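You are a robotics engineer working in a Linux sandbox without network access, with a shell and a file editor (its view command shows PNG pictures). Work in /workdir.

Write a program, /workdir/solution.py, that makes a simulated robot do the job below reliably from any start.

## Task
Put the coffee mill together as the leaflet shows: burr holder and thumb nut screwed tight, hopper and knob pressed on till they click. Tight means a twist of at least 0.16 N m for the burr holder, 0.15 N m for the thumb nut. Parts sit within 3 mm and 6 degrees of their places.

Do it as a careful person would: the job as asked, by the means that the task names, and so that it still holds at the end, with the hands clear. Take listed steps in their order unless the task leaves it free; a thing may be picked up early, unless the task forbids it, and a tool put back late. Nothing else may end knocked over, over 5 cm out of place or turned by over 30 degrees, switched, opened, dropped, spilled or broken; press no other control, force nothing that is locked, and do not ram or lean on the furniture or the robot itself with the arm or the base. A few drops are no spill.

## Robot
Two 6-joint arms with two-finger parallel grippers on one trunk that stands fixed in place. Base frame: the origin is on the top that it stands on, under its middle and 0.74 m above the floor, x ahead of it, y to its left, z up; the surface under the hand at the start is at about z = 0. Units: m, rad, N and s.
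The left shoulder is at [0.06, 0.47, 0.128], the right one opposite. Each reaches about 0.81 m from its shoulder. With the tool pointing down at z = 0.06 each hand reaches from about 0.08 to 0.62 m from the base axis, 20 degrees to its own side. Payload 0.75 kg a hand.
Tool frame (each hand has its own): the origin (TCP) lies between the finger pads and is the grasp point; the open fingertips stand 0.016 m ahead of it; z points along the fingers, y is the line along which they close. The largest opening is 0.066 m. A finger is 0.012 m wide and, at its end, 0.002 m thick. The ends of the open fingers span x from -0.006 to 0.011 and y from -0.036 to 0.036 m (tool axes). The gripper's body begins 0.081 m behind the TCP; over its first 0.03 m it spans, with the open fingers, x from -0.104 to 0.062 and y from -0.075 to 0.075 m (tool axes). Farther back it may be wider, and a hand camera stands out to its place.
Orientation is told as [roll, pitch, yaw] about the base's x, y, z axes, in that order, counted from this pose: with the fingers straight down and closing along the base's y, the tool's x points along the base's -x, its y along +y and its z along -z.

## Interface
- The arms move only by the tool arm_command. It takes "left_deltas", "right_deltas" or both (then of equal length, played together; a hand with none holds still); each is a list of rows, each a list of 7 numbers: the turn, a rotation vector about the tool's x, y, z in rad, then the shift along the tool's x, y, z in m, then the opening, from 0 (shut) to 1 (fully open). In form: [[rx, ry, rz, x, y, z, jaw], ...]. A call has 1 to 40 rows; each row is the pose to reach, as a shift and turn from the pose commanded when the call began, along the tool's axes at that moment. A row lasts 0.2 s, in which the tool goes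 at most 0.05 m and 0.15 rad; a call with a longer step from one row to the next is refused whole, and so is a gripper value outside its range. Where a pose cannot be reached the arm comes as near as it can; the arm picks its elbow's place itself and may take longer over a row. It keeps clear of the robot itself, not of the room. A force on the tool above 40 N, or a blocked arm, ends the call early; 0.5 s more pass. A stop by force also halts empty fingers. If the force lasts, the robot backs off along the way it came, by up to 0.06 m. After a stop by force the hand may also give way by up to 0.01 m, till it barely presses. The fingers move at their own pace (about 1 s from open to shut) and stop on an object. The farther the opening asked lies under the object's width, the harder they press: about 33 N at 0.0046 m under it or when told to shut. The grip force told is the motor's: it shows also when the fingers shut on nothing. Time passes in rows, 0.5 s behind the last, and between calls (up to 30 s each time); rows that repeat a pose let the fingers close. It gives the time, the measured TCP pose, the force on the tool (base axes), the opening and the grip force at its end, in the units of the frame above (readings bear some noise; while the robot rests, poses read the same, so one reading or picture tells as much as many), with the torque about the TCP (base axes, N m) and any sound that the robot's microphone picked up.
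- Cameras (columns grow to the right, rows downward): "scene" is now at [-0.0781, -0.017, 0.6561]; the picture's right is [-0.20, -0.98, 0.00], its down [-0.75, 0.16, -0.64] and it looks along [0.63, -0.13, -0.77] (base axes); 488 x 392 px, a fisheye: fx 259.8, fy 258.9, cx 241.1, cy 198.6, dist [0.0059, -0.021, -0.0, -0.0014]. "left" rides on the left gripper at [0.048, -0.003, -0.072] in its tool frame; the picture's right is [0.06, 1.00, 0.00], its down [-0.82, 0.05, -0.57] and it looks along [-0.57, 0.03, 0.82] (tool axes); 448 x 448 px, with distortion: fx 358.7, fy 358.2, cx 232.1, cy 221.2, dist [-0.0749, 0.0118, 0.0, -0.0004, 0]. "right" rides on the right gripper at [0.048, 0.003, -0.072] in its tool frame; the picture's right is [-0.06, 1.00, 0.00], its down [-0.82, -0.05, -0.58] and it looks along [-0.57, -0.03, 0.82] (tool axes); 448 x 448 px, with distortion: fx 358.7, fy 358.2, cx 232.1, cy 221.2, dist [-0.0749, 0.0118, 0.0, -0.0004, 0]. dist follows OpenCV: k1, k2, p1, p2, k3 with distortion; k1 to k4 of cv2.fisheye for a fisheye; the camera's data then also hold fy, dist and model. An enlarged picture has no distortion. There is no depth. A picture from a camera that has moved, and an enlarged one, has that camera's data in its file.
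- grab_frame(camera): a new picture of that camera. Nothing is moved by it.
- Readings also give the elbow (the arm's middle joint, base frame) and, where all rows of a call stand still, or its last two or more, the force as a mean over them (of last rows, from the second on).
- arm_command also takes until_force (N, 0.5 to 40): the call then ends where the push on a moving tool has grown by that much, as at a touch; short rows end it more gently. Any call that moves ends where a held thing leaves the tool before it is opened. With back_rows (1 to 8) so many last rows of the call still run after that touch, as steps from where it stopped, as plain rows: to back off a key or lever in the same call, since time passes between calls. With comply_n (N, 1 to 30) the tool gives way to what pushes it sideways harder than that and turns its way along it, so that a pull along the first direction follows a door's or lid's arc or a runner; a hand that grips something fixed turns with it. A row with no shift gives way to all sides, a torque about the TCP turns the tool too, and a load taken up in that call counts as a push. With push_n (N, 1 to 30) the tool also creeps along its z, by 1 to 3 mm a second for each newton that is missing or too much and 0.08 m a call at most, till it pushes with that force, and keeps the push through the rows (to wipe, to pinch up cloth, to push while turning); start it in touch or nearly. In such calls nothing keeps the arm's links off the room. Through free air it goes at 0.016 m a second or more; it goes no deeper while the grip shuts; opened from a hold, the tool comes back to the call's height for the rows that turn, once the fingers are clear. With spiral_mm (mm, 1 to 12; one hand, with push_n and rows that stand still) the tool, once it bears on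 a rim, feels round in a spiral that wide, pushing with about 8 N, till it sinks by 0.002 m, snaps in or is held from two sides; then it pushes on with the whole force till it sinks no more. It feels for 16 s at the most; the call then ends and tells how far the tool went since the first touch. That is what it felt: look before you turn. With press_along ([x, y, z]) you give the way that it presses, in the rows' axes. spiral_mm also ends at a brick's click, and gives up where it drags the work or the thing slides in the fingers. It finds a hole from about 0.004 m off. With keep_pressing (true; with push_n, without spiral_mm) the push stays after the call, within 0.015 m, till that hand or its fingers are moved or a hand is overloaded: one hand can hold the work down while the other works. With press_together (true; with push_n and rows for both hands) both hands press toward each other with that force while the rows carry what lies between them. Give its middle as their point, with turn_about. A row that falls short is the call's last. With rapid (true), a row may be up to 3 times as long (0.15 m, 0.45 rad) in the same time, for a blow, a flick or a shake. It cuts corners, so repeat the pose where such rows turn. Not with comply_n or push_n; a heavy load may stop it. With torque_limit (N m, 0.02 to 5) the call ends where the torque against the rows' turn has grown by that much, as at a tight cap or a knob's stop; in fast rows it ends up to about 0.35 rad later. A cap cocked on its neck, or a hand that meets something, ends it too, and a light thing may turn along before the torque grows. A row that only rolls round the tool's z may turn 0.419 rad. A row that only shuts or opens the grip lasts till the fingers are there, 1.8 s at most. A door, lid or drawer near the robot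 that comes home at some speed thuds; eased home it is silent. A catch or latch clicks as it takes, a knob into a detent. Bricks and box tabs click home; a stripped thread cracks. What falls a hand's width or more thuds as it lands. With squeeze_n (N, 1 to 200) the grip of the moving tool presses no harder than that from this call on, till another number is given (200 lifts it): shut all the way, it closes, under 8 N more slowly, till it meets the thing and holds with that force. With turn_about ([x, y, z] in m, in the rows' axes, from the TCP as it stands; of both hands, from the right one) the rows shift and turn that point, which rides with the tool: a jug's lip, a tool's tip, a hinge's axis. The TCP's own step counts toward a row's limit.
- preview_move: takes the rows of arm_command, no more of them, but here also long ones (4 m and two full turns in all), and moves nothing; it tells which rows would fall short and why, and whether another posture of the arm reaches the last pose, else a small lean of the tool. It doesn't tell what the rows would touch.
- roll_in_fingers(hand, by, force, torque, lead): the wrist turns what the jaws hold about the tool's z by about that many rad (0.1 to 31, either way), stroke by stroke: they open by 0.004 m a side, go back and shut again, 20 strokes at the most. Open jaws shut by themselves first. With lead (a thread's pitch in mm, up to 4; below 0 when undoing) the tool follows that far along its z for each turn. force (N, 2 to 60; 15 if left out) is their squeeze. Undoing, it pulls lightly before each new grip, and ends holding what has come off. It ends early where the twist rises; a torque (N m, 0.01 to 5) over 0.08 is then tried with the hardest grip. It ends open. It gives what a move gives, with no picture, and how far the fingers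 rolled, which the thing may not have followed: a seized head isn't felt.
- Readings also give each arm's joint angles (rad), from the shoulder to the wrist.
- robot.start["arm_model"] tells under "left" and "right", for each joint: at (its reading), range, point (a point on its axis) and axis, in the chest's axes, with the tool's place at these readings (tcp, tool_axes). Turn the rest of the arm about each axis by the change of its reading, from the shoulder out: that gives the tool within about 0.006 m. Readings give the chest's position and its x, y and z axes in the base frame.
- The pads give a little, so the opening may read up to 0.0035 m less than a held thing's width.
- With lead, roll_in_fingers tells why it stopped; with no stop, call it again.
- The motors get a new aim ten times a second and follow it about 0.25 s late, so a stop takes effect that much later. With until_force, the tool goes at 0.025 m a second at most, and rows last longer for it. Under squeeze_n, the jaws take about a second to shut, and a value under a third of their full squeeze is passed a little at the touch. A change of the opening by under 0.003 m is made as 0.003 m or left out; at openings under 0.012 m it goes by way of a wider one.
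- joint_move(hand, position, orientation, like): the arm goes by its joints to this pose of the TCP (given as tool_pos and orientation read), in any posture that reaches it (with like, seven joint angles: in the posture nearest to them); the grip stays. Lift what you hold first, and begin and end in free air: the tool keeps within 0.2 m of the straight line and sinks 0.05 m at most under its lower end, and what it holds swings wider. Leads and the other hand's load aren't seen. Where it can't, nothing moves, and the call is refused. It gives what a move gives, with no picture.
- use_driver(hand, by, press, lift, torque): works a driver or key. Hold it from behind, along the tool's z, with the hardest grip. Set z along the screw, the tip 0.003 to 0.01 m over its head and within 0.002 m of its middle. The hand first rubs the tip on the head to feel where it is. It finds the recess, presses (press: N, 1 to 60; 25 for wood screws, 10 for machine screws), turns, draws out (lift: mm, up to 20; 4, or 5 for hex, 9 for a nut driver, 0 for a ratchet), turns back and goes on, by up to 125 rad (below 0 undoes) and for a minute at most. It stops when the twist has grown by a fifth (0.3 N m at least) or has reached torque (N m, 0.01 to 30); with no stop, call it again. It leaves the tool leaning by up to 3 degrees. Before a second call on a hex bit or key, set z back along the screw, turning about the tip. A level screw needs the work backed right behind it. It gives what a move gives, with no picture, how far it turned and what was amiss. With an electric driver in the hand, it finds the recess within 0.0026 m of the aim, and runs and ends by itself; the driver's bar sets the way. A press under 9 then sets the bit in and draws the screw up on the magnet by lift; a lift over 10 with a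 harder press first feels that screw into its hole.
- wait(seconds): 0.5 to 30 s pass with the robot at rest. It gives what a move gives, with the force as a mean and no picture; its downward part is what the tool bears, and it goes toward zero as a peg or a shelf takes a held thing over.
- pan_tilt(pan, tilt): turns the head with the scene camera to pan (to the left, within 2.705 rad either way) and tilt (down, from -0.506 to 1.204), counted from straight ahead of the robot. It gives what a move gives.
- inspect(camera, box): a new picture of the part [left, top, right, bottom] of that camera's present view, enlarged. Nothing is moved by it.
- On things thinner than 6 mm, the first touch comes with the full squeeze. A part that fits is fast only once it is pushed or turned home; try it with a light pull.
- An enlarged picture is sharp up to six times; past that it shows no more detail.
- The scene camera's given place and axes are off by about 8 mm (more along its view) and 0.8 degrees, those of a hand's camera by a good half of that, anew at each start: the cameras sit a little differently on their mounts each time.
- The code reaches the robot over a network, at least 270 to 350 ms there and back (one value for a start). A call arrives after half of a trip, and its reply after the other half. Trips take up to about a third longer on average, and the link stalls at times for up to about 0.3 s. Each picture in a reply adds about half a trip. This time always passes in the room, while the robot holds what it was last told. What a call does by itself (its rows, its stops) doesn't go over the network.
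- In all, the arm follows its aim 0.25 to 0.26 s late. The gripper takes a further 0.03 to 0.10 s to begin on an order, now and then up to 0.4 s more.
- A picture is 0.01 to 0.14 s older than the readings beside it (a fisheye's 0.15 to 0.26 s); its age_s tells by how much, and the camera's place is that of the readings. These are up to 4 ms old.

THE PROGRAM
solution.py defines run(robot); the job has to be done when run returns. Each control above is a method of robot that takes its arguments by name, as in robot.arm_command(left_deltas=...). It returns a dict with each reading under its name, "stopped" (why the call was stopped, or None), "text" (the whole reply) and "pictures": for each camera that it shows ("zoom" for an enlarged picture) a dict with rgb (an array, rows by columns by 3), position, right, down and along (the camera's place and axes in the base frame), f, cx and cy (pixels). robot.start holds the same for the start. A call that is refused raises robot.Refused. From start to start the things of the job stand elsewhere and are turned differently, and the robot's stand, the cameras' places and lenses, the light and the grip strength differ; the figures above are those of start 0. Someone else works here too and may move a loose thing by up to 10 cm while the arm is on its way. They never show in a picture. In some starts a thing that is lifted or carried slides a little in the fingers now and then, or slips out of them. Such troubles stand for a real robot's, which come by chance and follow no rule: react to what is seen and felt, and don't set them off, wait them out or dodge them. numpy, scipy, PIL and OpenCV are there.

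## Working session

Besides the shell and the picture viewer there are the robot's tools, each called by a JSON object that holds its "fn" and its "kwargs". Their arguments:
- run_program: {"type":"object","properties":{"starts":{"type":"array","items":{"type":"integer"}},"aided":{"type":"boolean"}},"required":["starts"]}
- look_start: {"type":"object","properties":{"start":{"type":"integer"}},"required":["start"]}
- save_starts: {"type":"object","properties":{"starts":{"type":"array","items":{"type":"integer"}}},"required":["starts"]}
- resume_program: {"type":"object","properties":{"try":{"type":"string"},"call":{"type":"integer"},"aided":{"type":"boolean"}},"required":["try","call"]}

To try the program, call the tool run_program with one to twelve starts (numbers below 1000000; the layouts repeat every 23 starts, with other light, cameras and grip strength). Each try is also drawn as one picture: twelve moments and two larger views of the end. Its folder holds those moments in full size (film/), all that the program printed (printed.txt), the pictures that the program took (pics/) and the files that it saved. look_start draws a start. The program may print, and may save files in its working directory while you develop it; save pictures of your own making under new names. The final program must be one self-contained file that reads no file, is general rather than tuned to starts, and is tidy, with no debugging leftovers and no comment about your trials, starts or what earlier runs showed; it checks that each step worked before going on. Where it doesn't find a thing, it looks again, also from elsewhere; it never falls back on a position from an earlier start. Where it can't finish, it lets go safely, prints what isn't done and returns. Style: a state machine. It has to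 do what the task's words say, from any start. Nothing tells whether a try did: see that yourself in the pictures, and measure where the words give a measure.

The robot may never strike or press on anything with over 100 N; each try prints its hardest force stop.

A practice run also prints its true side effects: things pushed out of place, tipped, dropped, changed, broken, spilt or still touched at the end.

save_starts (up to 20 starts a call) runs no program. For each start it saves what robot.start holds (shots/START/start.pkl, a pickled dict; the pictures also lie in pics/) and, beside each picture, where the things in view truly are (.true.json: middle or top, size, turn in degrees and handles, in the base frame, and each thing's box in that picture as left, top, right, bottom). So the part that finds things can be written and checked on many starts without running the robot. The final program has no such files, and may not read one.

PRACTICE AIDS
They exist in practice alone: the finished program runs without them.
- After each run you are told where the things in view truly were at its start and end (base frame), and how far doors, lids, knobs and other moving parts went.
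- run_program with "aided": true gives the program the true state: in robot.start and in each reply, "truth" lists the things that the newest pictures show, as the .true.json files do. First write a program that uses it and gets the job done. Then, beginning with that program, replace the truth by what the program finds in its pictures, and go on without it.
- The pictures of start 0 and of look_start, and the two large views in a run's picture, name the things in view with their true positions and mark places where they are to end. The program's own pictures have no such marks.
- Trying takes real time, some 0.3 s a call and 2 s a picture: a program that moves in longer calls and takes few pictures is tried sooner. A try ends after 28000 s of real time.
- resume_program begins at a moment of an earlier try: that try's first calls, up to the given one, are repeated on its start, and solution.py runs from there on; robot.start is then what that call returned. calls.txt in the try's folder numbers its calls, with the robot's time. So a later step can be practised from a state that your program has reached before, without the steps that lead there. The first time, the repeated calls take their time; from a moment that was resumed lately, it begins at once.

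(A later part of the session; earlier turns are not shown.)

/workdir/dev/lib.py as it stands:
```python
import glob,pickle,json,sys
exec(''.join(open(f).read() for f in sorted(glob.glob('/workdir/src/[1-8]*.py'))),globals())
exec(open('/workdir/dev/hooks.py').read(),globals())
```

```bash
cd /workdir; cat src/30_belief.py
```

```text
# ------------------------------------------------- what is known of poses

def slack(across=0.0, along=0.0, lean=0.0, spin=0.0):
    """Standard deviations of a pose in mm and degrees, across and along its parent's z."""
    return np.array([across * MM, across * MM, along * MM, lean * DEG, lean * DEG, spin * DEG])


class Frame:
    """A pose in its parent's axes. The belief holds how far it may be off."""

    def __init__(self, belief, parent, local, doubt, shape=None):
        self.belief, self.shape, self.slot = belief, shape, belief.enrol(self)
        self.place(parent, local, doubt)

    def place(self, parent, local, doubt):
        self.parent, self.value = parent, local
        self.belief.cov[self.slot, :] = self.belief.cov[:, self.slot] = 0
        self.loosen(doubt)

    def attach(self, parent, doubt):
        self.place(parent, parent.pose().inverse() @ self.pose() if parent else self.pose(), doubt)

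    def loosen(self, doubt):
        self.belief.cov[self.slot, self.slot] += np.diag(np.square(doubt))

    def pose(self):
        return self.parent.pose() @ self.value if self.parent else self.value

    def nudge(self, step):
        self.value = Pose(turn(step[3:]) @ self.value.R, self.value.p + step[:3])

    def twists(self):
        axes = self.parent.pose().R if self.parent else np.eye(3)
        return np.block([[axes, np.cross(self.pose().p, axes.T).T], [np.zeros((3, 3)), axes]])

    def motion(self):
        """How the frame moves (shift at the base's origin, turn) with each unknown of the belief."""
        motion = self.parent.motion() if self.parent else np.zeros((6, len(self.belief.cov)))
        motion[:, self.slot] = self.twists()
        return motion


class Belief:
    """A Kalman filter over joint offsets, camera mounts and the poses of the parts."""

    def __init__(self):
        self.frames, self.cov = [], np.zeros((0, 0))

    def enrol(self, frame):
        self.frames.append(frame)
        self.cov = np.pad(self.cov, (0, 6))
        return slice(len(self.cov) - 6, len(self.cov))

    def snapshot(self):
        return [f.value for f in self.frames], self.cov.copy()

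    def restore(self, snapshot):
        for frame, value in zip(self.frames, snapshot[0]):
            frame.value = value
        self.cov = snapshot[1].copy()

    def step(self, information, pull, moved):
        """One Gauss-Newton step from the offset moved; gives the new offset and its covariance."""
        cov = np.linalg.solve(np.eye(len(self.cov)) + self.cov @ information, self.cov)
        offset = cov @ (pull + information @ moved)
        for frame in self.frames:
            frame.nudge((offset - moved)[frame.slot])
        return offset, (cov + cov.T) / 2

    def bodies(self):
        return [f for f in self.frames if f.shape is not None]


# ------------------------------------------------------------- pictures

class View:
    """One picture, taken by a camera whose pose is a frame of the belief."""

    def __init__(self, picture, camera, aim=np.eye(3)):
        self.camera, self.belief, self.aim = camera, camera.belief, Pose(aim)
        self.rgb = np.asarray(picture['rgb'])
        self.smooth = cv2.GaussianBlur(self.rgb.astype(np.float32), (0, 0), 0.8)
        self.focal = np.array([picture['f'], picture.get('fy', picture['f'])])
        self.centre = np.array([picture['cx'], picture['cy']])
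        self.dist = np.array(picture.get('dist', np.zeros(5)), float)
        self.fisheye = picture.get('model') == 'fisheye'
        self.size = np.array(self.rgb.shape[1::-1])
        self.grain = None

    def pose(self):
        return self.camera.pose() @ self.aim

    def project(self, points):
        k = self.dist
        if self.fisheye:
            r = np.maximum(np.hypot(points[:, 0], points[:, 1]), 1e-9)
            a = np.arctan2(r, points[:, 2])
            xy = points[:, :2] * (a * np.polyval([*k[3::-1], 1], a * a) / r)[:, None]
        else:
            xy = np.clip(points[:, :2] / np.maximum(points[:, 2:], 1e-4), -1.5, 1.5)
            (x, y), s = xy.T, (xy * xy).sum(1)
            xy = xy * (1 + k[0] * s + k[1] * s * s)[:, None] + np.c_[
                2 * k[2] * x * y + k[3] * (s + 2 * x * x), k[2] * (s + 2 * y * y) + 2 * k[3] * x * y]
        return xy * self.focal + self.centre

    def pixel(self, points):
        return self.project(self.pose().local(np.atleast_2d(points)))

    def inside(self, pixels, margin=3):
        return np.all((pixels > margin) & (pixels < self.size - 1 - margin), axis=-1)

    def sample(self, pixels, image=None):
        pixels = pixels.astype(np.float32)
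        return cv2.remap(self.smooth if image is None else image, pixels[..., 0], pixels[..., 1], cv2.INTER_LINEAR,
                         borderMode=cv2.BORDER_REPLICATE)

    def hidden(self, points, skip=None):
        eye, hidden = self.pose().p, np.zeros(len(points), bool)
        for body in self.belief.bodies():
            if body is not skip and not hidden.all():
                pose = body.pose()
                hidden[~hidden] = body.shape.hides(pose.local(points[~hidden]), pose.local(eye))
        return hidden

    def edges(self, body, spacing=4.0):
        """The body's visible edge points: in its own frame, as pixels, and their normals in the picture."""
        pose = body.pose()
        eye = pose.local(self.pose().p)
        points, tangents = body.shape.outline(eye, spacing * np.linalg.norm(eye) / self.focal[0])
        keep = self.inside(self.pixel(pose.world(points)))
        if body is not self.camera.parent:
            keep[keep] = ~self.hidden(pose.world(points[keep]))
        points, tangents = points[keep], tangents[keep]
        pixels = self.pixel(pose.world(points))
        along = unit(self.pixel(pose.world(points + 1e-5 * tangents)) - pixels)
        return points, pixels, np.c_[-along[:, 1], along[:, 0]]

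    def nearest_edges(self, pixels, normals, reach):
        """Along each normal: how far off the nearest clear edge lies, and how clear it is (0 to 1)."""
        s = np.arange(-np.ceil(reach) - 2, np.ceil(reach) + 2.1, 0.5)
        along = np.c_[normals[:, 1], -normals[:, 0]]
        strip = sum(self.sample((pixels + k * along)[:, None] + s[:, None] * normals[:, None]) for k in (-1.3, 0, 1.3))
        slope, s = np.linalg.norm(strip[:, 2:] - strip[:, :-2], axis=2), s[1:-1]
        contrast = slope / (np.linalg.norm(strip[:, 1:-1], axis=2) + 75)
        contrast[:, [0, -1]] = 0
        contrast[:, 1:-1] *= (slope[:, 1:-1] >= slope[:, :-2]) & (slope[:, 1:-1] > slope[:, 2:])
        merit = np.minimum(contrast, 0.06) * np.exp(-0.5 * (s / (0.7 * reach)) ** 2)
        k, i = np.arange(len(pixels)), np.clip(merit.argmax(1), 1, len(s) - 2)
        a, b, c = slope[k, i - 1], slope[k, i], slope[k, i + 1]
        offset = s[i] + 0.5 * np.clip(0.5 * (a - c) / np.minimum(a - 2 * b + c, -1e-6), -1, 1)
        return offset, np.clip((contrast[k, i] - 0.012) / 0.035, 0, 1)

    def sensitivity(self, body, points, normals):
        """How each point moves along its normal in the picture with each unknown of the belief."""
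        pose = self.pose()
        pixels = self.project(pose.local(points))
        d = np.stack([((self.project(pose.local(points + 1e-5 * e)) - pixels) * normals).sum(1) / 1e-5
                      for e in np.eye(3)], 1)
        return pixels, np.c_[d, np.cross(points, d)] @ (body.motion() - self.camera.motion())

    def fit(self, bodies, start=None, reaches=(4, 3, 2, 1.5), noise=1.2):
        """Corrects the belief till the bodies' edges lie on the picture's edges."""
        belief = self.belief
        moved, cov = np.zeros(len(belief.cov)) if start is None else start, belief.cov
        for reach in reaches:
            matches = []
            for body in bodies:
                points, pixels, normals = self.edges(body)
                if len(points) >= 6:
                    offset, clear = self.nearest_edges(pixels, normals, reach)
                    matches.append((body, points, pixels + offset[:, None] * normals, normals, clear))
            for _ in range(3 if matches else 0):
                information, pull = 0, 0
                for body, points, goals, normals, clear in matches:
                    pixels, J = self.sensitivity(body, body.pose().world(points), normals)
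                    miss = ((goals - pixels) * normals).sum(1)
                    weight = clear / (1 + (miss / (0.4 * reach)) ** 2) ** 2 / noise ** 2
                    information, pull = information + J.T @ (J * weight[:, None]), pull + J.T @ (weight * miss)
                moved, cov = belief.step(information, pull, moved)
        belief.cov = cov

    def agreement(self, body):
        """The share of the body's visible edges that the picture shows."""
        _, pixels, normals = self.edges(body)
        if len(pixels) < 10:
            return 0.0
        offset, clear = self.nearest_edges(pixels, normals, 2)
        return float(np.mean(np.minimum(2 * clear, 1) * (np.abs(offset) < 1.1)))

    def match_map(self, pixels, normals, radius):
        """How well edges with these normals fit the picture, for each shift up to radius."""
        if self.grain is None:
            image = cv2.GaussianBlur(self.smooth, (0, 0), 0.7)
            gx, gy = cv2.Sobel(image, cv2.CV_32F, 1, 0) / 8, cv2.Sobel(image, cv2.CV_32F, 0, 1) / 8
            a, b = (gx * gx - gy * gy).sum(2), 2 * (gx * gy).sum(2)
            power = np.hypot(a, b) + 1e-9
            gain = np.tanh(np.sqrt(power) / (np.linalg.norm(image, axis=2) + 25) / 0.05) / power
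            self.grain = [cv2.GaussianBlur(c * gain, (0, 0), 1.0) for c in (a, b)]
        a, b = (np.pad(c, radius) for c in self.grain)
        score = np.zeros((2 * radius + 1,) * 2, np.float32)
        for (u, v), (nx, ny) in zip(np.round(pixels).astype(int), normals):
            window = np.s_[v:v + 2 * radius + 1, u:u + 2 * radius + 1]
            score += np.float32(nx * nx - ny * ny) * a[window] + np.float32(2 * nx * ny) * b[window]
        return score / len(pixels)

    def seek(self, body, tries=4):
        """Searches the picture for the body as far as the belief leaves open; gives the agreement found."""
        belief, start = self.belief, self.belief.snapshot()
        points, pixels, normals = self.edges(body, 3.0)
        if len(points) < 10:
            return 0.0
        middle = points.mean(0)

        def middle_sensitivity():
            return self.sensitivity(body, np.tile(body.pose().world(middle), (2, 1)), np.eye(2))

        # The outline shifts as a whole (searched by correlation) and deforms (searched mode by mode).
        shift = middle_sensitivity()[1]
        spread = shift @ belief.cov @ shift.T + np.eye(2)
        rest = belief.cov - belief.cov @ shift.T @ np.linalg.solve(spread, shift @ belief.cov)
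        J = self.sensitivity(body, body.pose().world(points), normals)[1]
        values, vectors = np.linalg.eigh(rest)
        root = vectors * np.sqrt(np.maximum(values, 0))
        _, sizes, modes = np.linalg.svd(J @ root / np.sqrt(len(J)), full_matrices=False)
        counts = np.minimum((2.2 * sizes[:3] / 1.6 + 0.3).astype(int), (5, 3, 1)[:len(sizes)])
        grid = np.stack(np.meshgrid(*[np.linspace(-2.2, 2.2, 2 * n + 1) if n else [0.0] for n in counts]), -1)
        radius = int(np.clip(3.5 * np.sqrt(np.linalg.eigvalsh(spread)[-1]), 4, 130))
        shifts = np.stack(np.meshgrid(*[np.arange(-radius, radius + 1)] * 2), -1)
        unlikely = np.einsum('...i,ij,...j', shifts, np.linalg.inv(spread), shifts)
        candidates = []
        for amounts in grid.reshape(-1, len(counts)):
            if amounts @ amounts > 7:
                continue
            step = root @ (amounts @ modes[:len(counts)])
            for frame in belief.frames:
                frame.nudge(step[frame.slot])
            _, pixels, normals = self.edges(body, 4.0)
            if len(pixels) >= 10:
                score = self.match_map(pixels, normals, radius) - 0.004 * (unlikely + amounts @ amounts)
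                best = np.unravel_index(score.argmax(), score.shape)
                candidates.append((score[best], step, np.diag(middle_sensitivity()[0]) + shifts[best]))
            belief.restore(start)
        results = []
        for _, step, goal in sorted(candidates, key=lambda c: -c[0])[:tries]:
            for frame in belief.frames:
                frame.nudge(step[frame.slot])
            for _ in range(2):
                now, shift = middle_sensitivity()
                move = belief.cov @ shift.T @ np.linalg.solve(spread, goal - np.diag(now))
                for frame in belief.frames:
                    frame.nudge(move[frame.slot])
                step = step + move
            self.fit([body], start=step)
            results.append((self.agreement(body), belief.snapshot()))
            belief.restore(start)
        if not results:
            return 0.0
        agreement, best = max(results, key=lambda r: r[0])
        belief.restore(best)
        return agreement
```

```bash
cd /workdir; cat src/40_arm.py src/60_bench.py
```

```text
# ------------------------------------------------------------------ arms

JOINTS = [0, 1, 3, 4, 5, 6]
FULL_OPENING = 0.066
TIP = 16 * MM
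PLAY = slack(0.7, 0.9, 0.3, 0.3)
STRETCHED_ELBOW, STRAIGHT_WRIST = 0.33, 0.25
STIFFNESS = np.array([200, 225, 360, 50, 50, 12])


def read_pose(reply, side):
    angles = Rotation.from_euler('xyz', reply[side + '_orientation']).as_matrix()
    return Pose(angles @ FINGERS_DOWN, reply[side + '_tool_pos'])


def picture_pose(picture):
    axes = np.c_[picture['right'], picture['down'], picture['along']]
    return Pose(Rotation.from_matrix(axes).as_matrix(), picture['position'])


class Arm(Frame):
    """An arm. Its unknowns are the offsets of its joints; tool and camera hang on it as frames."""

    def __init__(self, belief, link, side):
        self.link, self.side, self.sign = link, side, 1 if side == 'left' else -1
        model, start = link.start['arm_model'][side], link.start
        chest = Pose(np.array(start['chest axes']).T, start['chest position'])
        self.zero = np.array(model['at'])[JOINTS]
        self.limits = np.array(model['range'])[JOINTS] + [0.06, -0.06]
        self.limits[2, 0] = STRETCHED_ELBOW
        self.axes = unit(np.array(model['axis'])[JOINTS] @ chest.R.T)
        self.pivots = chest.world(np.array(model['point'])[JOINTS])
        self.home = chest @ Pose(Rotation.from_matrix(np.array(model['tool_axes']).T).as_matrix(), model['tcp'])
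        self.shoulder = self.pivots[1]
        super().__init__(belief, None, np.zeros(6), np.array([0.5, 0.6, 0.6, 1.4, 1.2, 3.0]) * DEG)
        self.read = read_pose(start, side)
        self.q = self.solve(self.read, self.zero)
        self.aim = self.read
        self.trim = np.zeros((2, 6))
        self.jaw, self.width = 1.0, start[side + '_grip_width']
        self.tool = Frame(belief, self, Pose(), PLAY, hand_shape(self.width))
        self.lens = start['pictures'][side]
        self.nominal = self.read.inverse() @ picture_pose(self.lens)
        self.camera = Frame(belief, self.tool, self.nominal, slack(4.5, 5, 0.3, 0.3))

    def chain(self, q):
        """The joints' axes, points on them, and the tool's pose at the angles q."""
        moved, axes, pivots = Pose(), [], []
        for axis, pivot, R in zip(self.axes, self.pivots, turn(self.axes * (q - self.zero)[:, None])):
            axes.append(moved.R @ axis)
            pivots.append(moved.world(pivot))
            moved = moved @ Pose(R, pivot - R @ pivot)
        return np.array(axes), np.array(pivots), moved @ self.home

    def solve(self, goal, q):
        """The angles nearest to q that give the pose, or None."""
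        for _ in range(40):
            axes, pivots, pose = self.chain(q)
            miss = np.r_[goal.p - pose.p, 0.2 * turn_vector(goal.R @ pose.R.T)]
            if np.linalg.norm(miss) < 1e-6:
                return q
            J = np.vstack([np.cross(axes, pose.p - pivots).T, 0.2 * axes.T])
            step = np.linalg.solve(J.T @ J + 1e-6 * np.eye(6), J.T @ miss)
            q = q + step / max(1.0, np.abs(step).max() / 0.4)
        return None

    def pose(self):
        return self.chain(self.q + self.value)[2]

    def nudge(self, step):
        self.value = self.value + step

    def twists(self):
        axes, pivots, _ = self.chain(self.q + self.value)
        return np.vstack([np.cross(pivots, axes).T, axes.T])

    def update(self, reply):
        """Takes in new readings. What was known of the tool's play fades as the arm moves."""
        read = read_pose(reply, self.side)
        way = np.linalg.norm(read.p - self.read.p) / 0.15 + np.linalg.norm(turn_vector(read.R @ self.read.R.T)) / 1.5
        q = self.solve(read, np.array(reply[self.side + '_joint angles'])[JOINTS])
        self.read, self.q = read, np.array(reply[self.side + '_joint angles'])[JOINTS] if q is None else q
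        kept = np.exp(-way - 0.03 * min(way / 0.005, 1))
        self.tool.value = Pose().towards(self.tool.value, kept)
        self.belief.cov[self.tool.slot, :] *= kept
        self.belief.cov[:, self.tool.slot] *= kept
        self.tool.loosen(PLAY * np.sqrt(1 - kept ** 2))
        width = reply[self.side + '_grip_width']
        if abs(width - self.width) > 0.2 * MM:
            self.width, self.tool.shape = width, hand_shape(width)

    def angles_for(self, goal, near=None):
        """The joint readings at which the tool truly has this pose, or None where it is out of reach.

        The wrist bends down for a tool that points down, and up for a level one.
        """
        bend = 1 if goal.axis[2] < -0.4 else -1
        if near is None:
            waist = -self.sign * bearing(goal.p - 0.2 * goal.axis - self.shoulder)
            near = np.array([waist, 0.1, 1.4, 0, 1.6, 0] if bend > 0 else [waist, -0.2, 2.6, 0, -0.85, 0])
            axes, _, pose = self.chain(near)
            swung = turn_between(pose.axis, goal.axis) @ pose.R
            near[5] = turn_vector(goal.R @ swung.T) @ goal.axis * (axes[5] @ pose.axis)
        q = self.solve(goal @ self.tool.value.inverse(), near + self.value)
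        if q is None:
            return None
        q = q - self.value
        fits = np.all((q > self.limits[:, 0]) & (q < self.limits[:, 1])) and bend * q[4] > STRAIGHT_WRIST
        return q if fits else None

    def lag(self, q, heading):
        """How far the aim must lie off q against weight and friction, for joints that go this way (-1 to 1)."""
        _, pivots, pose = self.chain(q)
        reach = np.linalg.norm((pose.p - 0.11 * pose.axis - pivots[1])[:2]) - 0.4
        sag = np.array([0, -20 - 60 * reach, -6.5, 0, 0, 0]) * 1e-3
        band = np.array([2.3, 16 + 36 * reach, 6.5, 2.8, 3.5, 3.2]) * 1e-3
        low, high = sag - band + self.trim[0], sag + band + self.trim[1]
        return (high + low) / 2 + heading * np.maximum(high - low, 0) / 2

    def rows(self, aims, jaw):
        rows, last = [], self.aim
        for aim in aims:
            n = int(max(np.linalg.norm(aim.p - last.p) / 0.048, np.linalg.norm(turn_vector(aim.R @ last.R.T)) / 0.145))
            for k in range(n + 1):
                step = self.aim.inverse() @ last.towards(aim, (k + 1) / (n + 1))
                rows.append([*turn_vector(step.R), *step.p, jaw])
            last = aim
        return rows

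    def play(self, aims, **options):
        """Runs through these commanded poses."""
        while aims:
            n = 1
            while (n < min(len(aims), 30) and len(self.rows(aims[:n + 1], self.jaw)) <= 40
                   and np.linalg.norm(turn_vector(aims[n].R @ self.aim.R.T)) < 2.8):
                n += 1
            reply = self.link.call('arm_command', **{self.side + '_deltas': self.rows(aims[:n], self.jaw)}, **options)
            self.aim, aims = aims[n - 1], aims[n:]
            if reply['stopped'] or 'out of reach' in reply['text']:
                self.anchor()
                break
        return reply

    def strain(self, q, push):
        """How far the aim must lie off q for the tool to push down with this force."""
        axes, pivots, pose = self.chain(q)
        return np.cross(axes, pose.p - pivots) @ -UP * (push + min(push, 3.0)) / STIFFNESS

    def follow(self, path, push=None, **options):
        """Goes through these joint angles, leading each joint against its friction, and comes to rest there.

        push is the downward force, one for all steps or one for each; None says that the way is free.
        """
        pushes = np.broadcast_to(push or 0.0 if np.ndim(push) == 0 else push, len(path))
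        aims, heading, turned = [], np.zeros(6), self.q.copy()
        for i, q in enumerate(path):
            ahead = path[min(i + 1, len(path) - 1)] - turned
            heading = np.where(np.abs(ahead) > 0.6e-3, np.sign(ahead), heading)
            turned = np.where(np.abs(ahead) > 0.6e-3, q, turned)
            aims.append(self.chain(q + self.lag(q, heading) + self.strain(q, pushes[i]))[2])
        aims += [aims[-1]] * 2 + [self.chain(q + self.lag(q, 0) + self.strain(q, pushes[-1]))[2]]
        reply = self.play(aims, **options)
        if push is None and not reply['stopped']:
            self.trim[(heading > 0).astype(int), range(6)] += 0.7 * np.abs(heading) * np.clip(q - self.q, -6e-3, 6e-3)
            self.trim = np.clip(self.trim, -8e-3, 8e-3)
        return reply

    def line(self, start, q, goal, step, end=None):
        """Joint angles along a straight way from the pose start (at q) to goal."""
        end = self.angles_for(goal, q) if end is None else end
        if end is None:
            raise Trouble(f'the {self.side} hand cannot reach {np.round(goal.p, 3)}')
        roll = (end[5] - q[5]) * (self.chain(q)[0][5] @ start.axis)
        unrolled = goal @ Pose(about_z(-roll))
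        angle = np.linalg.norm(turn_vector(unrolled.R @ start.R.T)) + abs(roll)
        n = int(max(np.linalg.norm(goal.p - start.p) / step, angle / 0.11)) + 1
        path = []
        for k in range(1, n + 1):
            share = k / n
            pose = start.towards(unrolled, share) @ Pose(about_z(share * roll))
            guess = q + (end - q) / (n + 1 - k)
            found = self.angles_for(pose, guess)
            q = guess if found is None else found
            path.append(q)
        return path

    def go(self, *goals, step=0.025, **options):
        """Takes the tool along straight lines through these true poses."""
        path, start, q = [], self.tool.pose(), self.q
        for goal in goals:
            path += self.line(start, q, goal, step, self.angles_for(goal))
            start, q = goal, path[-1]
        if len(path) > 3:
            path[-1:] = [path[-2] + (path[-1] - path[-2]) * share for share in (0.65, 0.92, 1.0)]
        return self.follow(path, **options)

    def settle(self, goal, within=0.5 * MM, tries=3):
        """Corrects the tool's pose till it is as near to goal as asked."""
        for _ in range(tries):
            miss = goal.inverse() @ self.tool.pose()
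            if np.linalg.norm(miss.p * [1, 1, 0.4]) < within and np.linalg.norm(turn_vector(miss.R)) < 0.5 * DEG:
                break
            self.go(goal)

    def swing(self, q):
        """Goes by the joints to these angles. This also ties the aim to a known pose."""
        aim = self.chain(q + self.lag(q, 0))[2]
        self.link.call('joint_move', hand=self.side, position=list(aim.p), like=list(np.insert(q, 2, 0.0)),
                       orientation=list(Rotation.from_matrix(aim.R @ FINGERS_DOWN).as_euler('xyz')))
        self.aim = aim

    def anchor(self):
        self.swing(self.q)

    def force(self):
        return np.array(self.link.reply.get(self.side + '_mean force', self.link.reply[self.side + '_wrist_force']))

    def twist(self):
        return self.link.reply[self.side + '_wrist_torque'][2]

    def grip(self, opening, **options):
        self.jaw = float(np.clip(opening / FULL_OPENING, 0, 1))
        return self.link.call('arm_command', **{self.side + '_deltas': [[0] * 6 + [self.jaw]] * 2}, **options)

    def look(self, points=None, margin=0.0):
        """A picture of this hand's camera; with points, enlarged to show them and a margin (m) around."""
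        if points is not None:
            whole = View(self.lens, self.camera)
            seen = whole.pose().local(points)
            pixels = seen[:, :2] / seen[:, 2:] * whole.focal + whole.centre
            half = np.ptp(pixels, axis=0).max() / 2 + margin * whole.focal[0] / seen[:, 2].min()
            half = max(half, whole.size[0] / 10)
            if half < 0.4 * whole.size[0]:
                middle = np.clip((pixels.min(0) + pixels.max(0)) / 2, half, whole.size - half)
                box = [int(v) for v in (*(middle - half), *(middle + half))]
                picture = self.link.call('inspect', camera=self.side, box=box)['pictures']['zoom']
                aim = (self.read @ self.nominal).R.T @ picture_pose(picture).R
                return View(picture, self.camera, aim if np.linalg.norm(turn_vector(aim)) > 0.7 * DEG else np.eye(3))
        return View(self.link.call('grab_frame', camera=self.side)['pictures'][self.side], self.camera)


class Link:
    """Passes calls to the robot and hands the readings to the arms."""

    def __init__(self, robot):
        self.robot, self.start, self.reply, self.arms = robot, robot.start, robot.start, []

    def call(self, name, **arguments):
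        try:
            reply = getattr(self.robot, name)(**arguments)
        except self.robot.Refused as refusal:
            raise Trouble(f'{name} was refused: {refusal}')
        if 'left_tool_pos' in reply:
            self.reply = reply
            for arm in self.arms:
                arm.update(reply)
        return reply


# ------------------------------------------------------ handling the parts

TRAY_FLOOR = 4 * MM
HAND_CORNERS = np.array([(x, y, z) for z, xs, ys in ((16, (-3, 9), (0, 3)), (0, (-9, 12), (1, 10)),
                                                     (-20, (-16, 16), (3, 18)), (-46, (-30, 32), (6, 35, 60)))
                         for x in xs for y in ys]) * MM
BODY_CORNERS = np.array([(x, y, -81) for x, y in ((-104, -25), (-104, 25), (-60, 0), (-25, -75), (-25, 75), (25, -75),
                                                  (25, 75), (62, -25), (62, 25))]) * MM


class Bench:
    """Two arms, the belief about the parts, and the ways to look at, take and carry them."""

    def __init__(self, robot):
        self.link, self.belief = Link(robot), Belief()
        self.arms = self.link.arms = [Arm(self.belief, self.link, side) for side in ('left', 'right')]
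        self.parts = {name: Frame(self.belief, None, Pose(), slack()) for name in SHAPES}
        self.calibrated = set()

    def other(self, arm):
        return self.arms[arm is self.arms[0]]

    def nearest_arm(self, point):
        return min(self.arms, key=lambda arm: np.linalg.norm((point - arm.shoulder)[:2]))

    def within_reach(self, arm, pose):
        """The pose, drawn towards the arm's shoulder as far as it has to be."""
        inwards = level(bearing(arm.shoulder - pose.p))
        for back in np.arange(0, 0.2, 0.01):
            if arm.angles_for(pose.shifted((back + 0.005) * inwards - 0.01 * inwards)) is not None:
                return pose.shifted(back * inwards)
        raise Trouble(f'the {arm.side} hand cannot get near {np.round(pose.p, 3)}')

    def travel(self, arm, goal, height):
        """Up to this height, across, and down to goal."""
        now = arm.tool.pose()
        corners = [self.within_reach(arm, pose.shifted((height - pose.p[2]) * UP))
                   for pose in (now, goal) if pose.p[2] < height - 0.005]
        arm.go(*corners, goal, step=0.035)

    def rest(self, arm, height=0.22):
        self.travel(arm, hand_pose((0.26, 0.3 * arm.sign, 0.22), -0.7 * arm.sign), height)

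    def study(self, arm, names, margin=5 * MM, least=0.45):
        """Looks at these parts with the arm's camera and corrects the belief; gives the agreements."""
        bodies = [self.parts[name] for name in names]
        points = np.vstack([b.pose().world(b.shape.outline(b.pose().local(arm.camera.pose().p), 0.005)[0])
                            for b in bodies])
        view = arm.look(points, margin)
        scores = []
        for body in bodies:
            before = self.belief.snapshot()
            scores.append(view.seek(body))
            if scores[-1] < least:
                self.belief.restore(before)
        dev_view(self, view, arm, names, scores)  #DEV
        return scores

    def calibrate_camera(self, arm):
        """Finds where the camera sits on the hand, from the fingers in its picture."""
        view, start, results = arm.look(), self.belief.snapshot(), []
        for depth in (0, 8 * MM, -8 * MM, 15 * MM, -15 * MM):
            arm.camera.nudge(np.r_[depth * arm.nominal.axis, 0, 0, 0])
            results.append((view.seek(arm.tool, tries=6), self.belief.snapshot()))
            self.belief.restore(start)
            if results[-1][0] > 0.93:
                break
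        score, best = max(results, key=lambda r: r[0])
        self.belief.restore(best)
        dev_view(self, view, arm, ['hand'], [r[0] for r in results])  #DEV
        return score

    def looking_pose(self, arm, point, yaw, down, distance):
        """The tool's pose at which the camera looks at point, towards yaw and so far below the horizon."""
        tilt = np.arcsin(-arm.nominal.axis[0])
        R = hand_pose(point, yaw, np.pi / 2 - down - tilt).R
        return Pose(R, point - R @ arm.camera.value.world([0, 0, distance]))
```

```bash
cd /workdir; cat dev/hooks.py dev/build.py dev/e5.py; for i in 1 6 7 8 9 10 11; do echo "#### e$i"; cat dev/e$i.py; done; cat dev/p dev/show.py
```

```text
from PIL import Image
import pickle, time, os, glob
np.set_printoptions(precision=2,suppress=True,linewidth=200)
NAMES={'coffee mill jar':'jar','burr holder':'holder','mill spindle':'spindle','ring burr':'ring','mill hopper':'hopper','mill crank':'crank','thumb nut':'nut','crank knob':'knob'}
def truth_pose(t):
    p=np.array([*t['centre'][:2],t['foot_top_z'][0]]); R=about_z(t['yaw']*DEG)
    if t['name']=='mill crank': p=p-R[:,0]*0.0404
    return Pose(R,p)
def draw(view,bodies,scale=1):
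    im=cv2.resize(view.rgb,None,fx=scale,fy=scale,interpolation=cv2.INTER_CUBIC)
    for b in bodies:
        _,uv,_=view.edges(b,max(2,7/scale))
        for u,v in (uv+0.5)*scale-0.5: cv2.circle(im,(int(round(u*4)),int(round(v*4))),3,(0,255,255),-1,cv2.LINE_AA,2)
    return Image.fromarray(im)
DEV=dict(calls=0,views=0)
def log(bench,*a):
    print(f"[{DEV['calls']:3d} {bench.link.reply['t']:6.1f}]",*a,flush=True)
def ps(p):
    return f"{np.round(p.p*1000,1).tolist()} lean {np.round(np.degrees(p.axis[:2]),1).tolist()} yaw {np.degrees(p.yaw):.1f}"
def dump_state(bench):
    rb=bench.link.robot; bench.link.robot=None
    try: return pickle.dumps(_plain(bench))
    finally: bench.link.robot=rb
class _P(pickle.Pickler):
    def persistent_id(self,o):
        if isinstance(o,type) and o.__name__ in globals() and globals()[o.__name__] is o: return ('c',o.__name__)
        if o is DEV.get('robot') and o is not None: return ('r',)
        if isinstance(o,Shape):
            for n,s in SHAPES.items():
                if s is o: return ('s',n)
class _U(pickle.Unpickler):
    def persistent_load(self,i):
        return globals()[i[1]] if i[0]=='c' else SHAPES[i[1]] if i[0]=='s' else DEV.get('robot')
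def save(o,name):
    with open(name,'wb') as f: _P(f).dump(o)
def load(name):
    with open(name,'rb') as f: return _U(f).load()
def checkpoint(bench,tag):
    save((bench,DEV['calls'],DEV['views']),f"cp_{DEV['calls']:04d}_{tag}.pkl"); log(bench,'CHECKPOINT',tag)
def dev_view(bench,view,arm,names,scores):
    DEV['views']+=1
    tag=f"v{DEV['views']:03d}_{arm.side[0] if arm else 's'}_{'-'.join(names)}"
    bodies=[arm.tool if n=='hand' else bench.parts[n] for n in names]
    draw(view,bodies).save(tag+'.jpg',quality=90)
    st=bench.link.start; rp=bench.link.reply
    bench.link.start=None; sm=view.smooth; gr=view.grain; view.smooth=view.grain=None
    lens=[a.lens for a in bench.arms]
    for a in bench.arms: a.lens={**a.lens,'rgb':None}
    bench.link.reply={k:v for k,v in rp.items() if k!='pictures'}
    save((bench,view),tag+'.pkl')
    for a,l in zip(bench.arms,lens): a.lens=l
    bench.link.start=st; bench.link.reply=rp; view.smooth=sm; view.grain=gr
    log(bench,tag,np.round(scores,2).tolist(),' | '.join(ps(b.value if b.parent is not None else b.pose()) for b in bodies if not(arm and b is arm.tool)))
def load_view(name):
    b,v=load(name); v.smooth=cv2.GaussianBlur(v.rgb.astype(np.float32),(0,0),0.8); return b,v
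_call=Link.call
def _counted(self,name,**kw):
    DEV['calls']+=1
    r=_call(self,name,**kw)
    if r.get('truth'):
        DEV.setdefault('truth',{}).update({NAMES[t['name']]:t for t in r['truth'] if t['name'] in NAMES})
    with open('replies.txt','a') as f: f.write(f"--- {DEV['calls']} {name} { {k:(v if 'deltas' not in k else len(v)) for k,v in kw.items()} }\n{r['text']}\n")
    if r.get('stopped'): print('      stopped:',r['stopped'])
    return r
Link.call=_counted
def aided_start(bench):
    rng=np.random.default_rng(0)
    for t in bench.link.start['truth']:
        if t['name'] in NAMES:
            n=NAMES[t['name']]; f=bench.parts[n]; f.shape=SHAPES[n]
            f.place(None,truth_pose(t).shifted([*rng.normal(0,.003,2),0]),slack(5,0.2,0.1,4 if n in('ring','crank','spindle','holder','hopper') else 0))
def resume(robot,run,call):
    DEV['robot']=robot
    b,DEV['calls'],DEV['views']=load(glob.glob(f'/workdir/runs/{run}_*/cp_{call:04d}_*.pkl')[0])
    b.link.robot=robot
    return b
def miss(b,arm,g,tag=''):
    t=arm.tool.pose(); log(b,'  miss',tag,arm.side,(t.p-g.p)*1000,np.degrees(turn_vector(t.R@g.R.T)),'F',b.link.reply[arm.side+'_wrist_force'])
def feel(b,arm,tag=''):
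    r=b.link.reply; s=arm.side; qa=arm.solve(arm.aim,arm.q)
    F=np.array(r.get(s+'_mean force',r[s+'_wrist_force'])); T=np.array(r[s+'_wrist_torque'])
    ax,pv,pose=arm.chain(arm.q); tau=np.cross(ax,pose.p-pv)@F+ax@T
    log(b,'  feel',tag,'F',F,'T',T,'lag',(qa-arm.q-arm.lag(arm.q,0))*1000,'tau',tau,'w',round(arm.width*1000,1),{k:v for k,v in r.items() if 'sound' in k or 'heard' in k})
def rel(b,a,c):
    return ps(b.parts[c].pose().inverse()@b.parts[a].pose())
def tr(*names):
    print('      truth',{n:(DEV['truth'][n]['centre'],DEV['truth'][n]['yaw'],DEV['truth'][n]['tilt'],DEV['truth'][n]['foot_top_z']) for n in names if n in DEV.get('truth',{})})
"""build.py [exp.py]  -> solution.py (dev build with hooks);  build.py final -> clean build"""
import sys,glob,re
final=len(sys.argv)>1 and sys.argv[1]=='final'
parts=[open(f).read() for f in sorted(glob.glob('/workdir/src/[0-9]*.py'))]
s=''.join(parts)
if final:
    s=''.join(l for l in s.splitlines(True) if '#DEV' not in l)
    s=re.sub(r'\n{4,}','\n\n\n',s).rstrip()+'\n'
else:
    s+='\n'+open('/workdir/dev/hooks.py').read()
    for a in sys.argv[1:]:
        s+='\n'+(open(a).read() if a.endswith('.py') else a+'\n')
compile(s,'solution.py','exec')
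open('/workdir/solution.py','w').write(s)
print(len(s.splitlines()),'lines')
def take(b,arm,name,yaw,tips,opening=0.066,hover=0.03,off=(0,0,0)):
    part=b.parts[name]; top=max(r[2] for r in part.shape.rings)
    def at(z): return hand_pose(part.pose().world(off)+(z+TIP)*UP,yaw)
    arm.jaw=opening/FULL_OPENING
    b.travel(arm,b.within_reach(arm,at(top+hover)),0.14); part.loosen(slack(2,0,0,2)); b.study(arm,[name],0.01)
    arm.go(at(top+0.006)); b.study(arm,[name])
    arm.go(at(tips),step=0.012); arm.settle(at(tips),0.0007); miss(b,arm,at(tips))
    arm.grip(0); log(b,'width',arm.width)
    part.attach(arm.tool,slack(1,0.5,0.7,2)); b.study(arm,[name])
def goal_on(b,name,base,z,yaw=None,at=(0,0)):
    h,j=b.parts[name],b.parts[base]; now=h.pose()
    Rm=turn_between(now.axis,j.pose().axis)@now.R
    if yaw is not None: Rm=j.pose().R@about_z(yaw)
    return Pose(Rm,j.pose().world([*at,z]))@h.value.inverse()
def align(b,arm,name,base,z,yaw=None,tol=0.0004,at=(0,0),also=()):
    for k in range(5):
        arm.go(goal_on(b,name,base,z,yaw,at),step=0.012); b.study(arm,[name,base]); b.study(b.other(arm),[name,base]); log(b,'rel',rel(b,name,base))
        if np.linalg.norm(b.parts[base].pose().local(b.parts[name].pose().p)[:2]-at)<tol: break
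def turn_path(arm,angle,sink,rate=0.15):
    n=max(int(abs(angle)/rate),1); start=arm.tool.pose(); q=arm.q; path=[]
    for k in range(1,n+1):
        q=arm.solve(Pose(about_z(-angle*k/n)@start.R,start.p-sink*k/n*UP)@arm.tool.value.inverse(),q+arm.value)-arm.value; path.append(q)
    return path
def watch(b,arm,z,down=20,dist=0.23):
    W=b.parts['jar'].pose().p; yaw=bearing(W-arm.shoulder); arm.jaw=1
    return b.looking_pose(arm,np.array([W[0],W[1],z]),yaw,down*DEG,dist)
def natural(arm,p): return bearing(p-arm.shoulder)
def release(b,arm,name,base,opening,rise,doubt=slack(0.7,0.5,0.7,2)):
    arm.follow([arm.q]*2,push=0); arm.grip(opening); b.parts[name].attach(b.parts[base],doubt)
    arm.go(arm.tool.pose().shifted(rise*UP),step=0.015)
def to_watch(b,arm,z):
    g=watch(b,arm,z); b.travel(arm,g,0.22)
def look2(b,arm,names,names2=None):
    b.study(arm,names); b.study(b.other(arm),names2 or names); log(b,'rel',rel(b,names[0],names[1])); tr(*names)
def level_pose(point,yaw,roll):
    return hand_pose(point,yaw,np.pi/2)@Pose(about_z(roll))
#### e1
def miss(b,arm,g,tag=''):
    t=arm.tool.pose(); log(b,'  miss',tag,arm.side,(t.p-g.p)*1000,np.degrees(turn_vector(t.R@g.R.T)),'F',b.link.reply[arm.side+'_wrist_force'])
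def run(robot):
    DEV['robot']=robot
    b=Bench(robot); aided_start(b); L,R=b.arms; P=b.parts
    for arm in b.arms:
        arm.anchor()
        b.rest(arm); b.calibrate_camera(arm)
        log(b,'mount',(arm.camera.value.p-arm.nominal.p)*1000)
    for arm,names in ((L,['holder','ring','knob','nut']),(R,['hopper','crank','spindle'])):
        c=np.mean([P[n].pose().p for n in names],0); nat=bearing(c-arm.shoulder)
        for dy,down in ((0,70),(-1.2,60),(1.2,60)):
            g=b.within_reach(arm,b.looking_pose(arm,c,nat+dy,down*DEG,0.26))
            arm.go(g); miss(b,arm,g)
            b.study(arm,names,0.03)
            log(b,'offs',np.degrees(arm.value),(arm.camera.value.p-arm.nominal.p)*1000)
        b.rest(arm)
    checkpoint(b,'cal')
    j=P['jar']; yaw=bearing(j.pose().p-R.shoulder)
    g=hand_pose(j.pose().p+[0,0,0.12],yaw); b.travel(R,b.within_reach(R,g),0.16); miss(b,R,g); b.study(R,['jar'],0.015)
    for z in (0.1,0.0765):
        g=hand_pose(j.pose().p+[0,0,z],yaw); R.go(g); miss(b,R,g); R.settle(g); miss(b,R,g,'settled'); b.study(R,['jar'])
    R.grip(0); log(b,'width',R.width)
    j.attach(R.tool,slack(1,0.5,0.5)); b.study(R,['jar'])
    W=np.array([0.165,0,0]); yaw=bearing(W-R.shoulder)
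    g=Pose(about_z(yaw-R.tool.pose().yaw+np.pi)@j.pose().R,W)@j.value.inverse()
    b.travel(R,g.shifted([0,0,0.01]),0.15); b.study(R,['jar'])
    R.go(g.shifted([0,0,-0.001])); miss(b,R,g)
    R.grip(0.066); j.place(None,Pose(np.eye(3),[*j.pose().p[:2],0]),slack(1.5,0.1,0.1))
    R.go(g.shifted([0,0,0.05])); b.study(R,['jar'])
    g=b.looking_pose(R,W+[0,0,0.1],yaw,0*DEG,0.23); R.go(g); miss(b,R,g); b.study(R,['jar'])
    checkpoint(b,'jar')
    h=P['holder']; yaw=bearing(h.pose().p-L.shoulder)
    g=hand_pose(h.pose().p+[0,0,0.075],yaw); b.travel(L,b.within_reach(L,g),0.14); miss(b,L,g); b.study(L,['holder'],0.01)
    for z in (0.05,0.02):
        g=hand_pose(h.pose().p+[0,0,z],yaw); L.go(g); miss(b,L,g); L.settle(g); miss(b,L,g,'settled'); b.study(L,['holder'])
    L.grip(0); log(b,'width',L.width)
    h.attach(L.tool,slack(1,0.5,0.5,1)); b.study(L,['holder'])
    b.travel(L,hand_pose(W+[0,0,0.2],0),0.15); b.study(L,['holder']); b.study(R,['holder'])
    L.go(hand_pose(W+[0,0,0.11],0)); b.study(L,['holder','jar']); b.study(R,['holder','jar'])
    checkpoint(b,'held')
#### e6
def run(robot):
    b=resume(robot,'008',43); L,R=b.arms; P=b.parts; h,j=P['holder'],P['jar']
    yaw=bearing(h.pose().p-L.shoulder); yaw+=wrap(h.pose().yaw-yaw,np.pi)
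    take(b,L,'holder',yaw,0.0185)
    checkpoint(b,'held')
    W=j.pose().p
    b.travel(L,hand_pose(W+[0,0,0.125],bearing(W-L.shoulder)+2.6),0.14); h.loosen(slack(1,1,1,1))
    b.study(L,['holder','jar']); b.study(R,['holder','jar'])
    align(b,L,'holder','jar',0.074)
    L.go(goal_on(b,'holder','jar',0.065),step=0.003,push=0); L.follow([L.q]*3,push=6); feel(b,L)
    def chk():
        h.loosen(slack(0.3,1,0.5,3)); j.loosen(slack(1.5,0.1,0.3)); b.study(L,['holder']); b.study(R,['holder','jar']); log(b,'rel',rel(b,'holder','jar')); tr('holder','jar')
    chk(); checkpoint(b,'on')
    for k in range(5):
        L.follow(turn_path(L,1.05,0.0006),push=12,torque_limit=0.25); feel(b,L); chk()
    checkpoint(b,'turned')
#### e7
def run(robot):
    b=resume(robot,'013',82); L,R=b.arms; P=b.parts; h,j=P['holder'],P['jar']
    print(L.q,L.limits)
    def chk():
        h.loosen(slack(0.3,1,0.5,3)); j.loosen(slack(0.7,0.1,0.3)); b.study(L,['holder']); b.study(R,['holder','jar']); log(b,'rel',rel(b,'holder','jar')); tr('holder','jar')
    L.follow([L.q]*2,push=0); L.grip(0.060); h.attach(j,slack(0.5,0.3,0.3,1))
    L.follow(turn_path(L,-np.pi-0.8,-0.001,0.14)); L.follow(turn_path(L,-1.55,-0.0,0.14));
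    g=L.tool.pose(); L.settle(hand_pose(h.pose().p+[0,0,0.0185+TIP],L.tool.pose().yaw+np.pi))
    L.grip(0); h.attach(L.tool,slack(0.5,0.3,0.3,1)); j.loosen(slack(1,0,0)); chk(); checkpoint(b,'regrip'); print(L.q)
    for k in range(9):
        r=L.follow(turn_path(L,0.58,0.0004,0.06),push=15,torque_limit=0.2); feel(b,L)
        if r['stopped']: print(r['text'][:300]); break
    chk(); checkpoint(b,'tight')
    L.anchor()
    q0=L.q.copy()
    for d in (0.01,0.02,0.03,0.04,0.06,0.08,0.12,0.2):
        L.play([L.chain(q0+L.lag(q0,0)+L.strain(q0,15)+[0,0,0,0,0,d])[2]]*3); feel(b,L,d)
    chk()
#### e8
def run(robot):
    b=resume(robot,'015',104); L,R=b.arms; P=b.parts; h,j,s=P['holder'],P['jar'],P['spindle']
    L.anchor(); j.place(None,Pose(np.eye(3),[*h.pose().p[:2],0]),slack(2,0.1,0.1))
    release(b,L,'holder','jar',0.062,0.04); h.place(j,Pose(about_z(h.value.yaw),[0,0,0.059]),slack(0.2,0.4,0.2,2))
    b.study(L,['jar','holder']); b.study(R,['jar','holder'])
    b.link.call('joint_move',hand='right',position=[0.15,-0.2,0.2],orientation=[0,0,1.3],like=[1.3,0,0,1.6,0,1.5,0]); R.anchor(); b.rest(R)
    L.go(b.within_reach(L,watch(b,L,0.1).shifted([0,0,0.05])),watch(b,L,0.1)); b.study(L,['jar','holder'])
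    take(b,R,'spindle',natural(R,s.pose().p),0.040,0.04)
    W=j.pose().p
    b.travel(R,hand_pose(W+[0,0,0.27],0),0.2); s.loosen(slack(1,1,1,3)); b.study(R,['spindle']); b.study(L,['spindle'])
    checkpoint(b,'spindle_held')
    align(b,R,'spindle','holder',0.0255)
    checkpoint(b,'spindle_above')
    R.go(goal_on(b,'spindle','holder',0.016),step=0.003,push=0); R.follow([R.q]*3,push=3); feel(b,R)
    s.loosen(slack(0.3,0.5,0.5)); j.loosen(slack(0.5)); b.study(R,['spindle','holder']); b.study(L,['spindle','holder','jar']); log(b,rel(b,'spindle','holder')); tr('spindle','holder')
    release(b,R,'spindle','holder',0.04,0.06); b.study(R,['spindle','holder']); b.study(L,['spindle','holder','jar']); log(b,rel(b,'spindle','holder')); tr('spindle','holder')
    checkpoint(b,'spindle_in')
#### e9
def run(robot):
    b=resume(robot,'017',141); L,R=b.arms; P=b.parts; h,j,s,g,hp=P['holder'],P['jar'],P['spindle'],P['ring'],P['hopper']
    s.place(h,Pose(about_z(s.value.yaw),[0,0,0.017]),slack(0.6,0.2,0.3,2))
    b.rest(L); to_watch(b,R,0.125); b.study(R,['spindle','holder','jar'])
    yaw=natural(L,g.pose().p); yaw+=wrap(g.pose().yaw-yaw,np.pi)
    take(b,L,'ring',yaw,0.0135,0.056)
    W=j.pose().p; yaw=wrap(h.pose().yaw,np.pi); ry=wrap(g.value.yaw,np.pi)
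    b.travel(L,hand_pose(W+[0,0,0.25],yaw),0.2); g.loosen(slack(1,1,1,3)); b.study(L,['ring','holder']); b.study(R,['ring'])
    checkpoint(b,'ring_held')
    y=np.round((g.pose().yaw-h.pose().yaw)/np.pi)*np.pi
    L.go(goal_on(b,'ring','holder',0.103,y)); look2(b,L,['ring','holder','spindle'],['ring','spindle'])
    align(b,L,'ring','holder',0.032,y)
    L.go(goal_on(b,'ring','holder',0.016,y),step=0.003,push=0); L.follow([L.q]*3,push=3); feel(b,L)
    g.loosen(slack(0.3,0.5,0.5,1)); j.loosen(slack(0.5)); look2(b,L,['ring','holder'],['ring','holder','jar'])
    release(b,L,'ring','holder',0.056,0.085); look2(b,L,['ring','holder','spindle'],['ring','holder','spindle','jar'])
    checkpoint(b,'ring_in')
    b.rest(R); to_watch(b,L,0.125); b.study(L,['ring','spindle','holder','jar'])
    take(b,R,'hopper',natural(R,hp.pose().p),0.03)
    b.travel(R,hand_pose(W+[0,0,0.27],0),0.22); hp.loosen(slack(1,1,1,3)); b.study(R,['hopper']); b.study(L,['hopper'])
    checkpoint(b,'hopper_held')
    R.go(goal_on(b,'hopper','holder',0.103)); look2(b,R,['hopper','holder','spindle'],['hopper','spindle'])
    align(b,R,'hopper','holder',0.06)
    align(b,R,'hopper','holder',0.032)
    checkpoint(b,'hopper_above')
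    R.go(goal_on(b,'hopper','holder',0.018),step=0.003,push=0)
    for f in (3,6,9,12,15):
        R.follow([R.q]*3,push=f); feel(b,R,f); print(b.link.reply['text'].split('head pan')[1][22:])
        hp.loosen(slack(0.3,0.5,0.5,1)); j.loosen(slack(0.5)); look2(b,R,['hopper','holder'],['hopper','holder','jar'])
    checkpoint(b,'hopper_pressed')
#### e10
def run(robot):
    b=resume(robot,'018',242); L,R=b.arms; P=b.parts; h,j,s,g,hp,c=P['holder'],P['jar'],P['spindle'],P['ring'],P['hopper'],P['crank']
    release(b,R,'hopper','holder',0.066,0.026); R.grip(0.052); b.study(R,['hopper'])
    yaw=R.tool.pose().yaw+np.pi
    def top(z): return hand_pose(hp.pose().world([0,0,0.05+z+TIP]),yaw)
    R.settle(top(0.002)); R.go(top(-0.0005),push=0,step=0.002)
    for f in (5,15,18,21,24,27,30,33):
        R.follow([R.q]*3,push=f); feel(b,R,f); t=b.link.reply['text'].split('head pan')[1][22:]; print(t, ps(R.tool.pose()))
        if 'click' in t: print(b.link.reply.keys()); break
    R.follow([R.q]*3,push=0); R.go(top(0.045)); hp.loosen(slack(0.3,0.8,0.3)); look2(b,R,['hopper','spindle'],['hopper','holder','spindle'])
    checkpoint(b,'hopper_on')
    cy=c.pose().yaw
    take(b,R,'crank',cy,0.003,0.04)
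    W=j.pose().p; want=natural(R,W)+np.pi; want+=wrap(s.pose().yaw-want,np.pi/2); print('want',np.degrees(want))
    b.travel(R,hand_pose(W+[0,0,0.25],want),0.2); c.loosen(slack(1,1,1,3)); b.study(R,['crank','spindle']); b.study(L,['crank'])
    checkpoint(b,'crank_held')
    y=np.round((c.pose().yaw-s.pose().yaw)/(np.pi/2))*np.pi/2
    L.go(watch(b,L,0.15)); b.study(L,['spindle','hopper'])
    align(b,R,'crank','spindle',0.085,y)
    R.go(goal_on(b,'crank','spindle',0.072,y),step=0.003,push=0); look2(b,R,['crank','spindle'])
    R.go(goal_on(b,'crank','spindle',0.055,y),step=0.003,push=0); R.follow([R.q]*3,push=2); feel(b,R)
    c.loosen(slack(0.3,0.5,0.5,1)); s.loosen(slack(0.5,0,0.3,3)); look2(b,R,['crank','spindle'])
    checkpoint(b,'crank_down')
#### e11
def run(robot):
    b=resume(robot,'019',293); L,R=b.arms; P=b.parts; h,j,s,g,hp,c,n=[P[k] for k in('holder','jar','spindle','ring','hopper','crank','nut')]
    for a in b.arms: a.limits[4,0]=-1.77
    W=s.pose().p*[1,1,0]; out=bearing(R.shoulder-W); d=wrap(out-c.pose().yaw)
    R.follow(turn_path(R,-d,0,0.1),push=0); s.value=Pose(s.value.R@about_z(d),s.value.p); s.loosen(slack(0.3,0,0.3,2))
    release(b,R,'crank','spindle',0.04,0.05); look2(b,R,['crank','spindle'])
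    b.rest(L)
    R.go(hand_pose(W+0.1*level(out)+[0,0,0.25],out+np.pi),hand_pose(W+0.2*level(out)+[0,0,0.25],out+np.pi))
    cam=level_pose(W,out+np.pi,np.pi/2).R[:,0]; roll=np.pi/2 if cam@level(out+np.pi/2)>0 else -np.pi/2
    pin=c.pose().world([0.0796,0,0.016])
    def lv(back,side=0,up=0): return level_pose(pin+level(out)*back+level(out+np.pi/2)*side+up*UP,out+np.pi,roll)
    q=R.angles_for(lv(0.06,0,0.08)); print(q); R.jaw=1; R.swing(q); R.go(lv(0.05,-0.01)); miss(b,R,lv(0.05,-0.01))
    b.study(R,['crank','spindle','hopper']); print(R.q)
    checkpoint(b,'level')
    take(b,L,'nut',natural(L,n.pose().p),0.003,0.045)
    b.travel(L,hand_pose(W+[0,0,0.22],natural(L,W)+1.5),0.22); n.loosen(slack(1,1,1,3)); b.study(L,['nut','crank']); b.study(R,['nut'])
    align(b,L,'nut','spindle',0.084)
    checkpoint(b,'nut_above')
    L.go(goal_on(b,'nut','spindle',0.074),step=0.003,push=0); L.follow([L.q]*3,push=3); feel(b,L)
    n.loosen(slack(0.3,0.5,0.5,1)); s.loosen(slack(0.5,0,0.3,3)); look2(b,L,['nut','spindle','crank'])
    R.grip(0.003); R.go(lv(0.010,-0.014)); b.study(R,['crank','nut'])
    checkpoint(b,'nut_down')
    for k in range(4):
        L.follow(turn_path(L,1.0,0.0004),push=3); feel(b,L); n.loosen(slack(0.3,0.5,0.5,1)); s.loosen(slack(0.5,0,0.3,5)); look2(b,L,['nut','crank'])
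    checkpoint(b,'nut_turned')
#!/bin/bash
# p RUN [grep -v pattern]
f=$(ls -d /workdir/runs/$1*/printed.txt); cat $f | sed 's/  */ /g' | grep -v -E "${2:-zzzz}" | cut -c1-${3:-200}
"""show.py RUNDIR size cols v21 v22r ...   (suffix r = raw, brightened; u = turned upright)"""
exec(open('/workdir/dev/lib.py').read())
from PIL import ImageDraw
d,size,cols=sys.argv[1],int(sys.argv[2]),int(sys.argv[3]); ims=[]
d=glob.glob(f'/workdir/runs/{d}*')[0]
for a in sys.argv[4:]:
    n=int(''.join(c for c in a if c.isdigit())); f=glob.glob(f'{d}/v{n:03d}_*.pkl')[0]
    b,v=load_view(f); names=os.path.basename(f)[:-4].split('_')[2].split('-')
    v.rgb=(255*(v.rgb/255.)**0.6).astype(np.uint8)
    bodies=[] if 'r' in a else [v.camera.parent if k=='hand' else b.parts[k] for k in names]
    im=draw(v,bodies,size/v.rgb.shape[1])
    if v.pose().R[2,1]>0.8: im=im.rotate(180)
    ImageDraw.Draw(im).text((2,2),os.path.basename(f)[:-4],fill=(255,255,0)); ims.append(im)
out=Image.new('RGB',(size*cols,size*((len(ims)+cols-1)//cols)))
for i,im in enumerate(ims): out.paste(im,(i%cols*size,i//cols*size))
out.save('/tmp/m.png')
```

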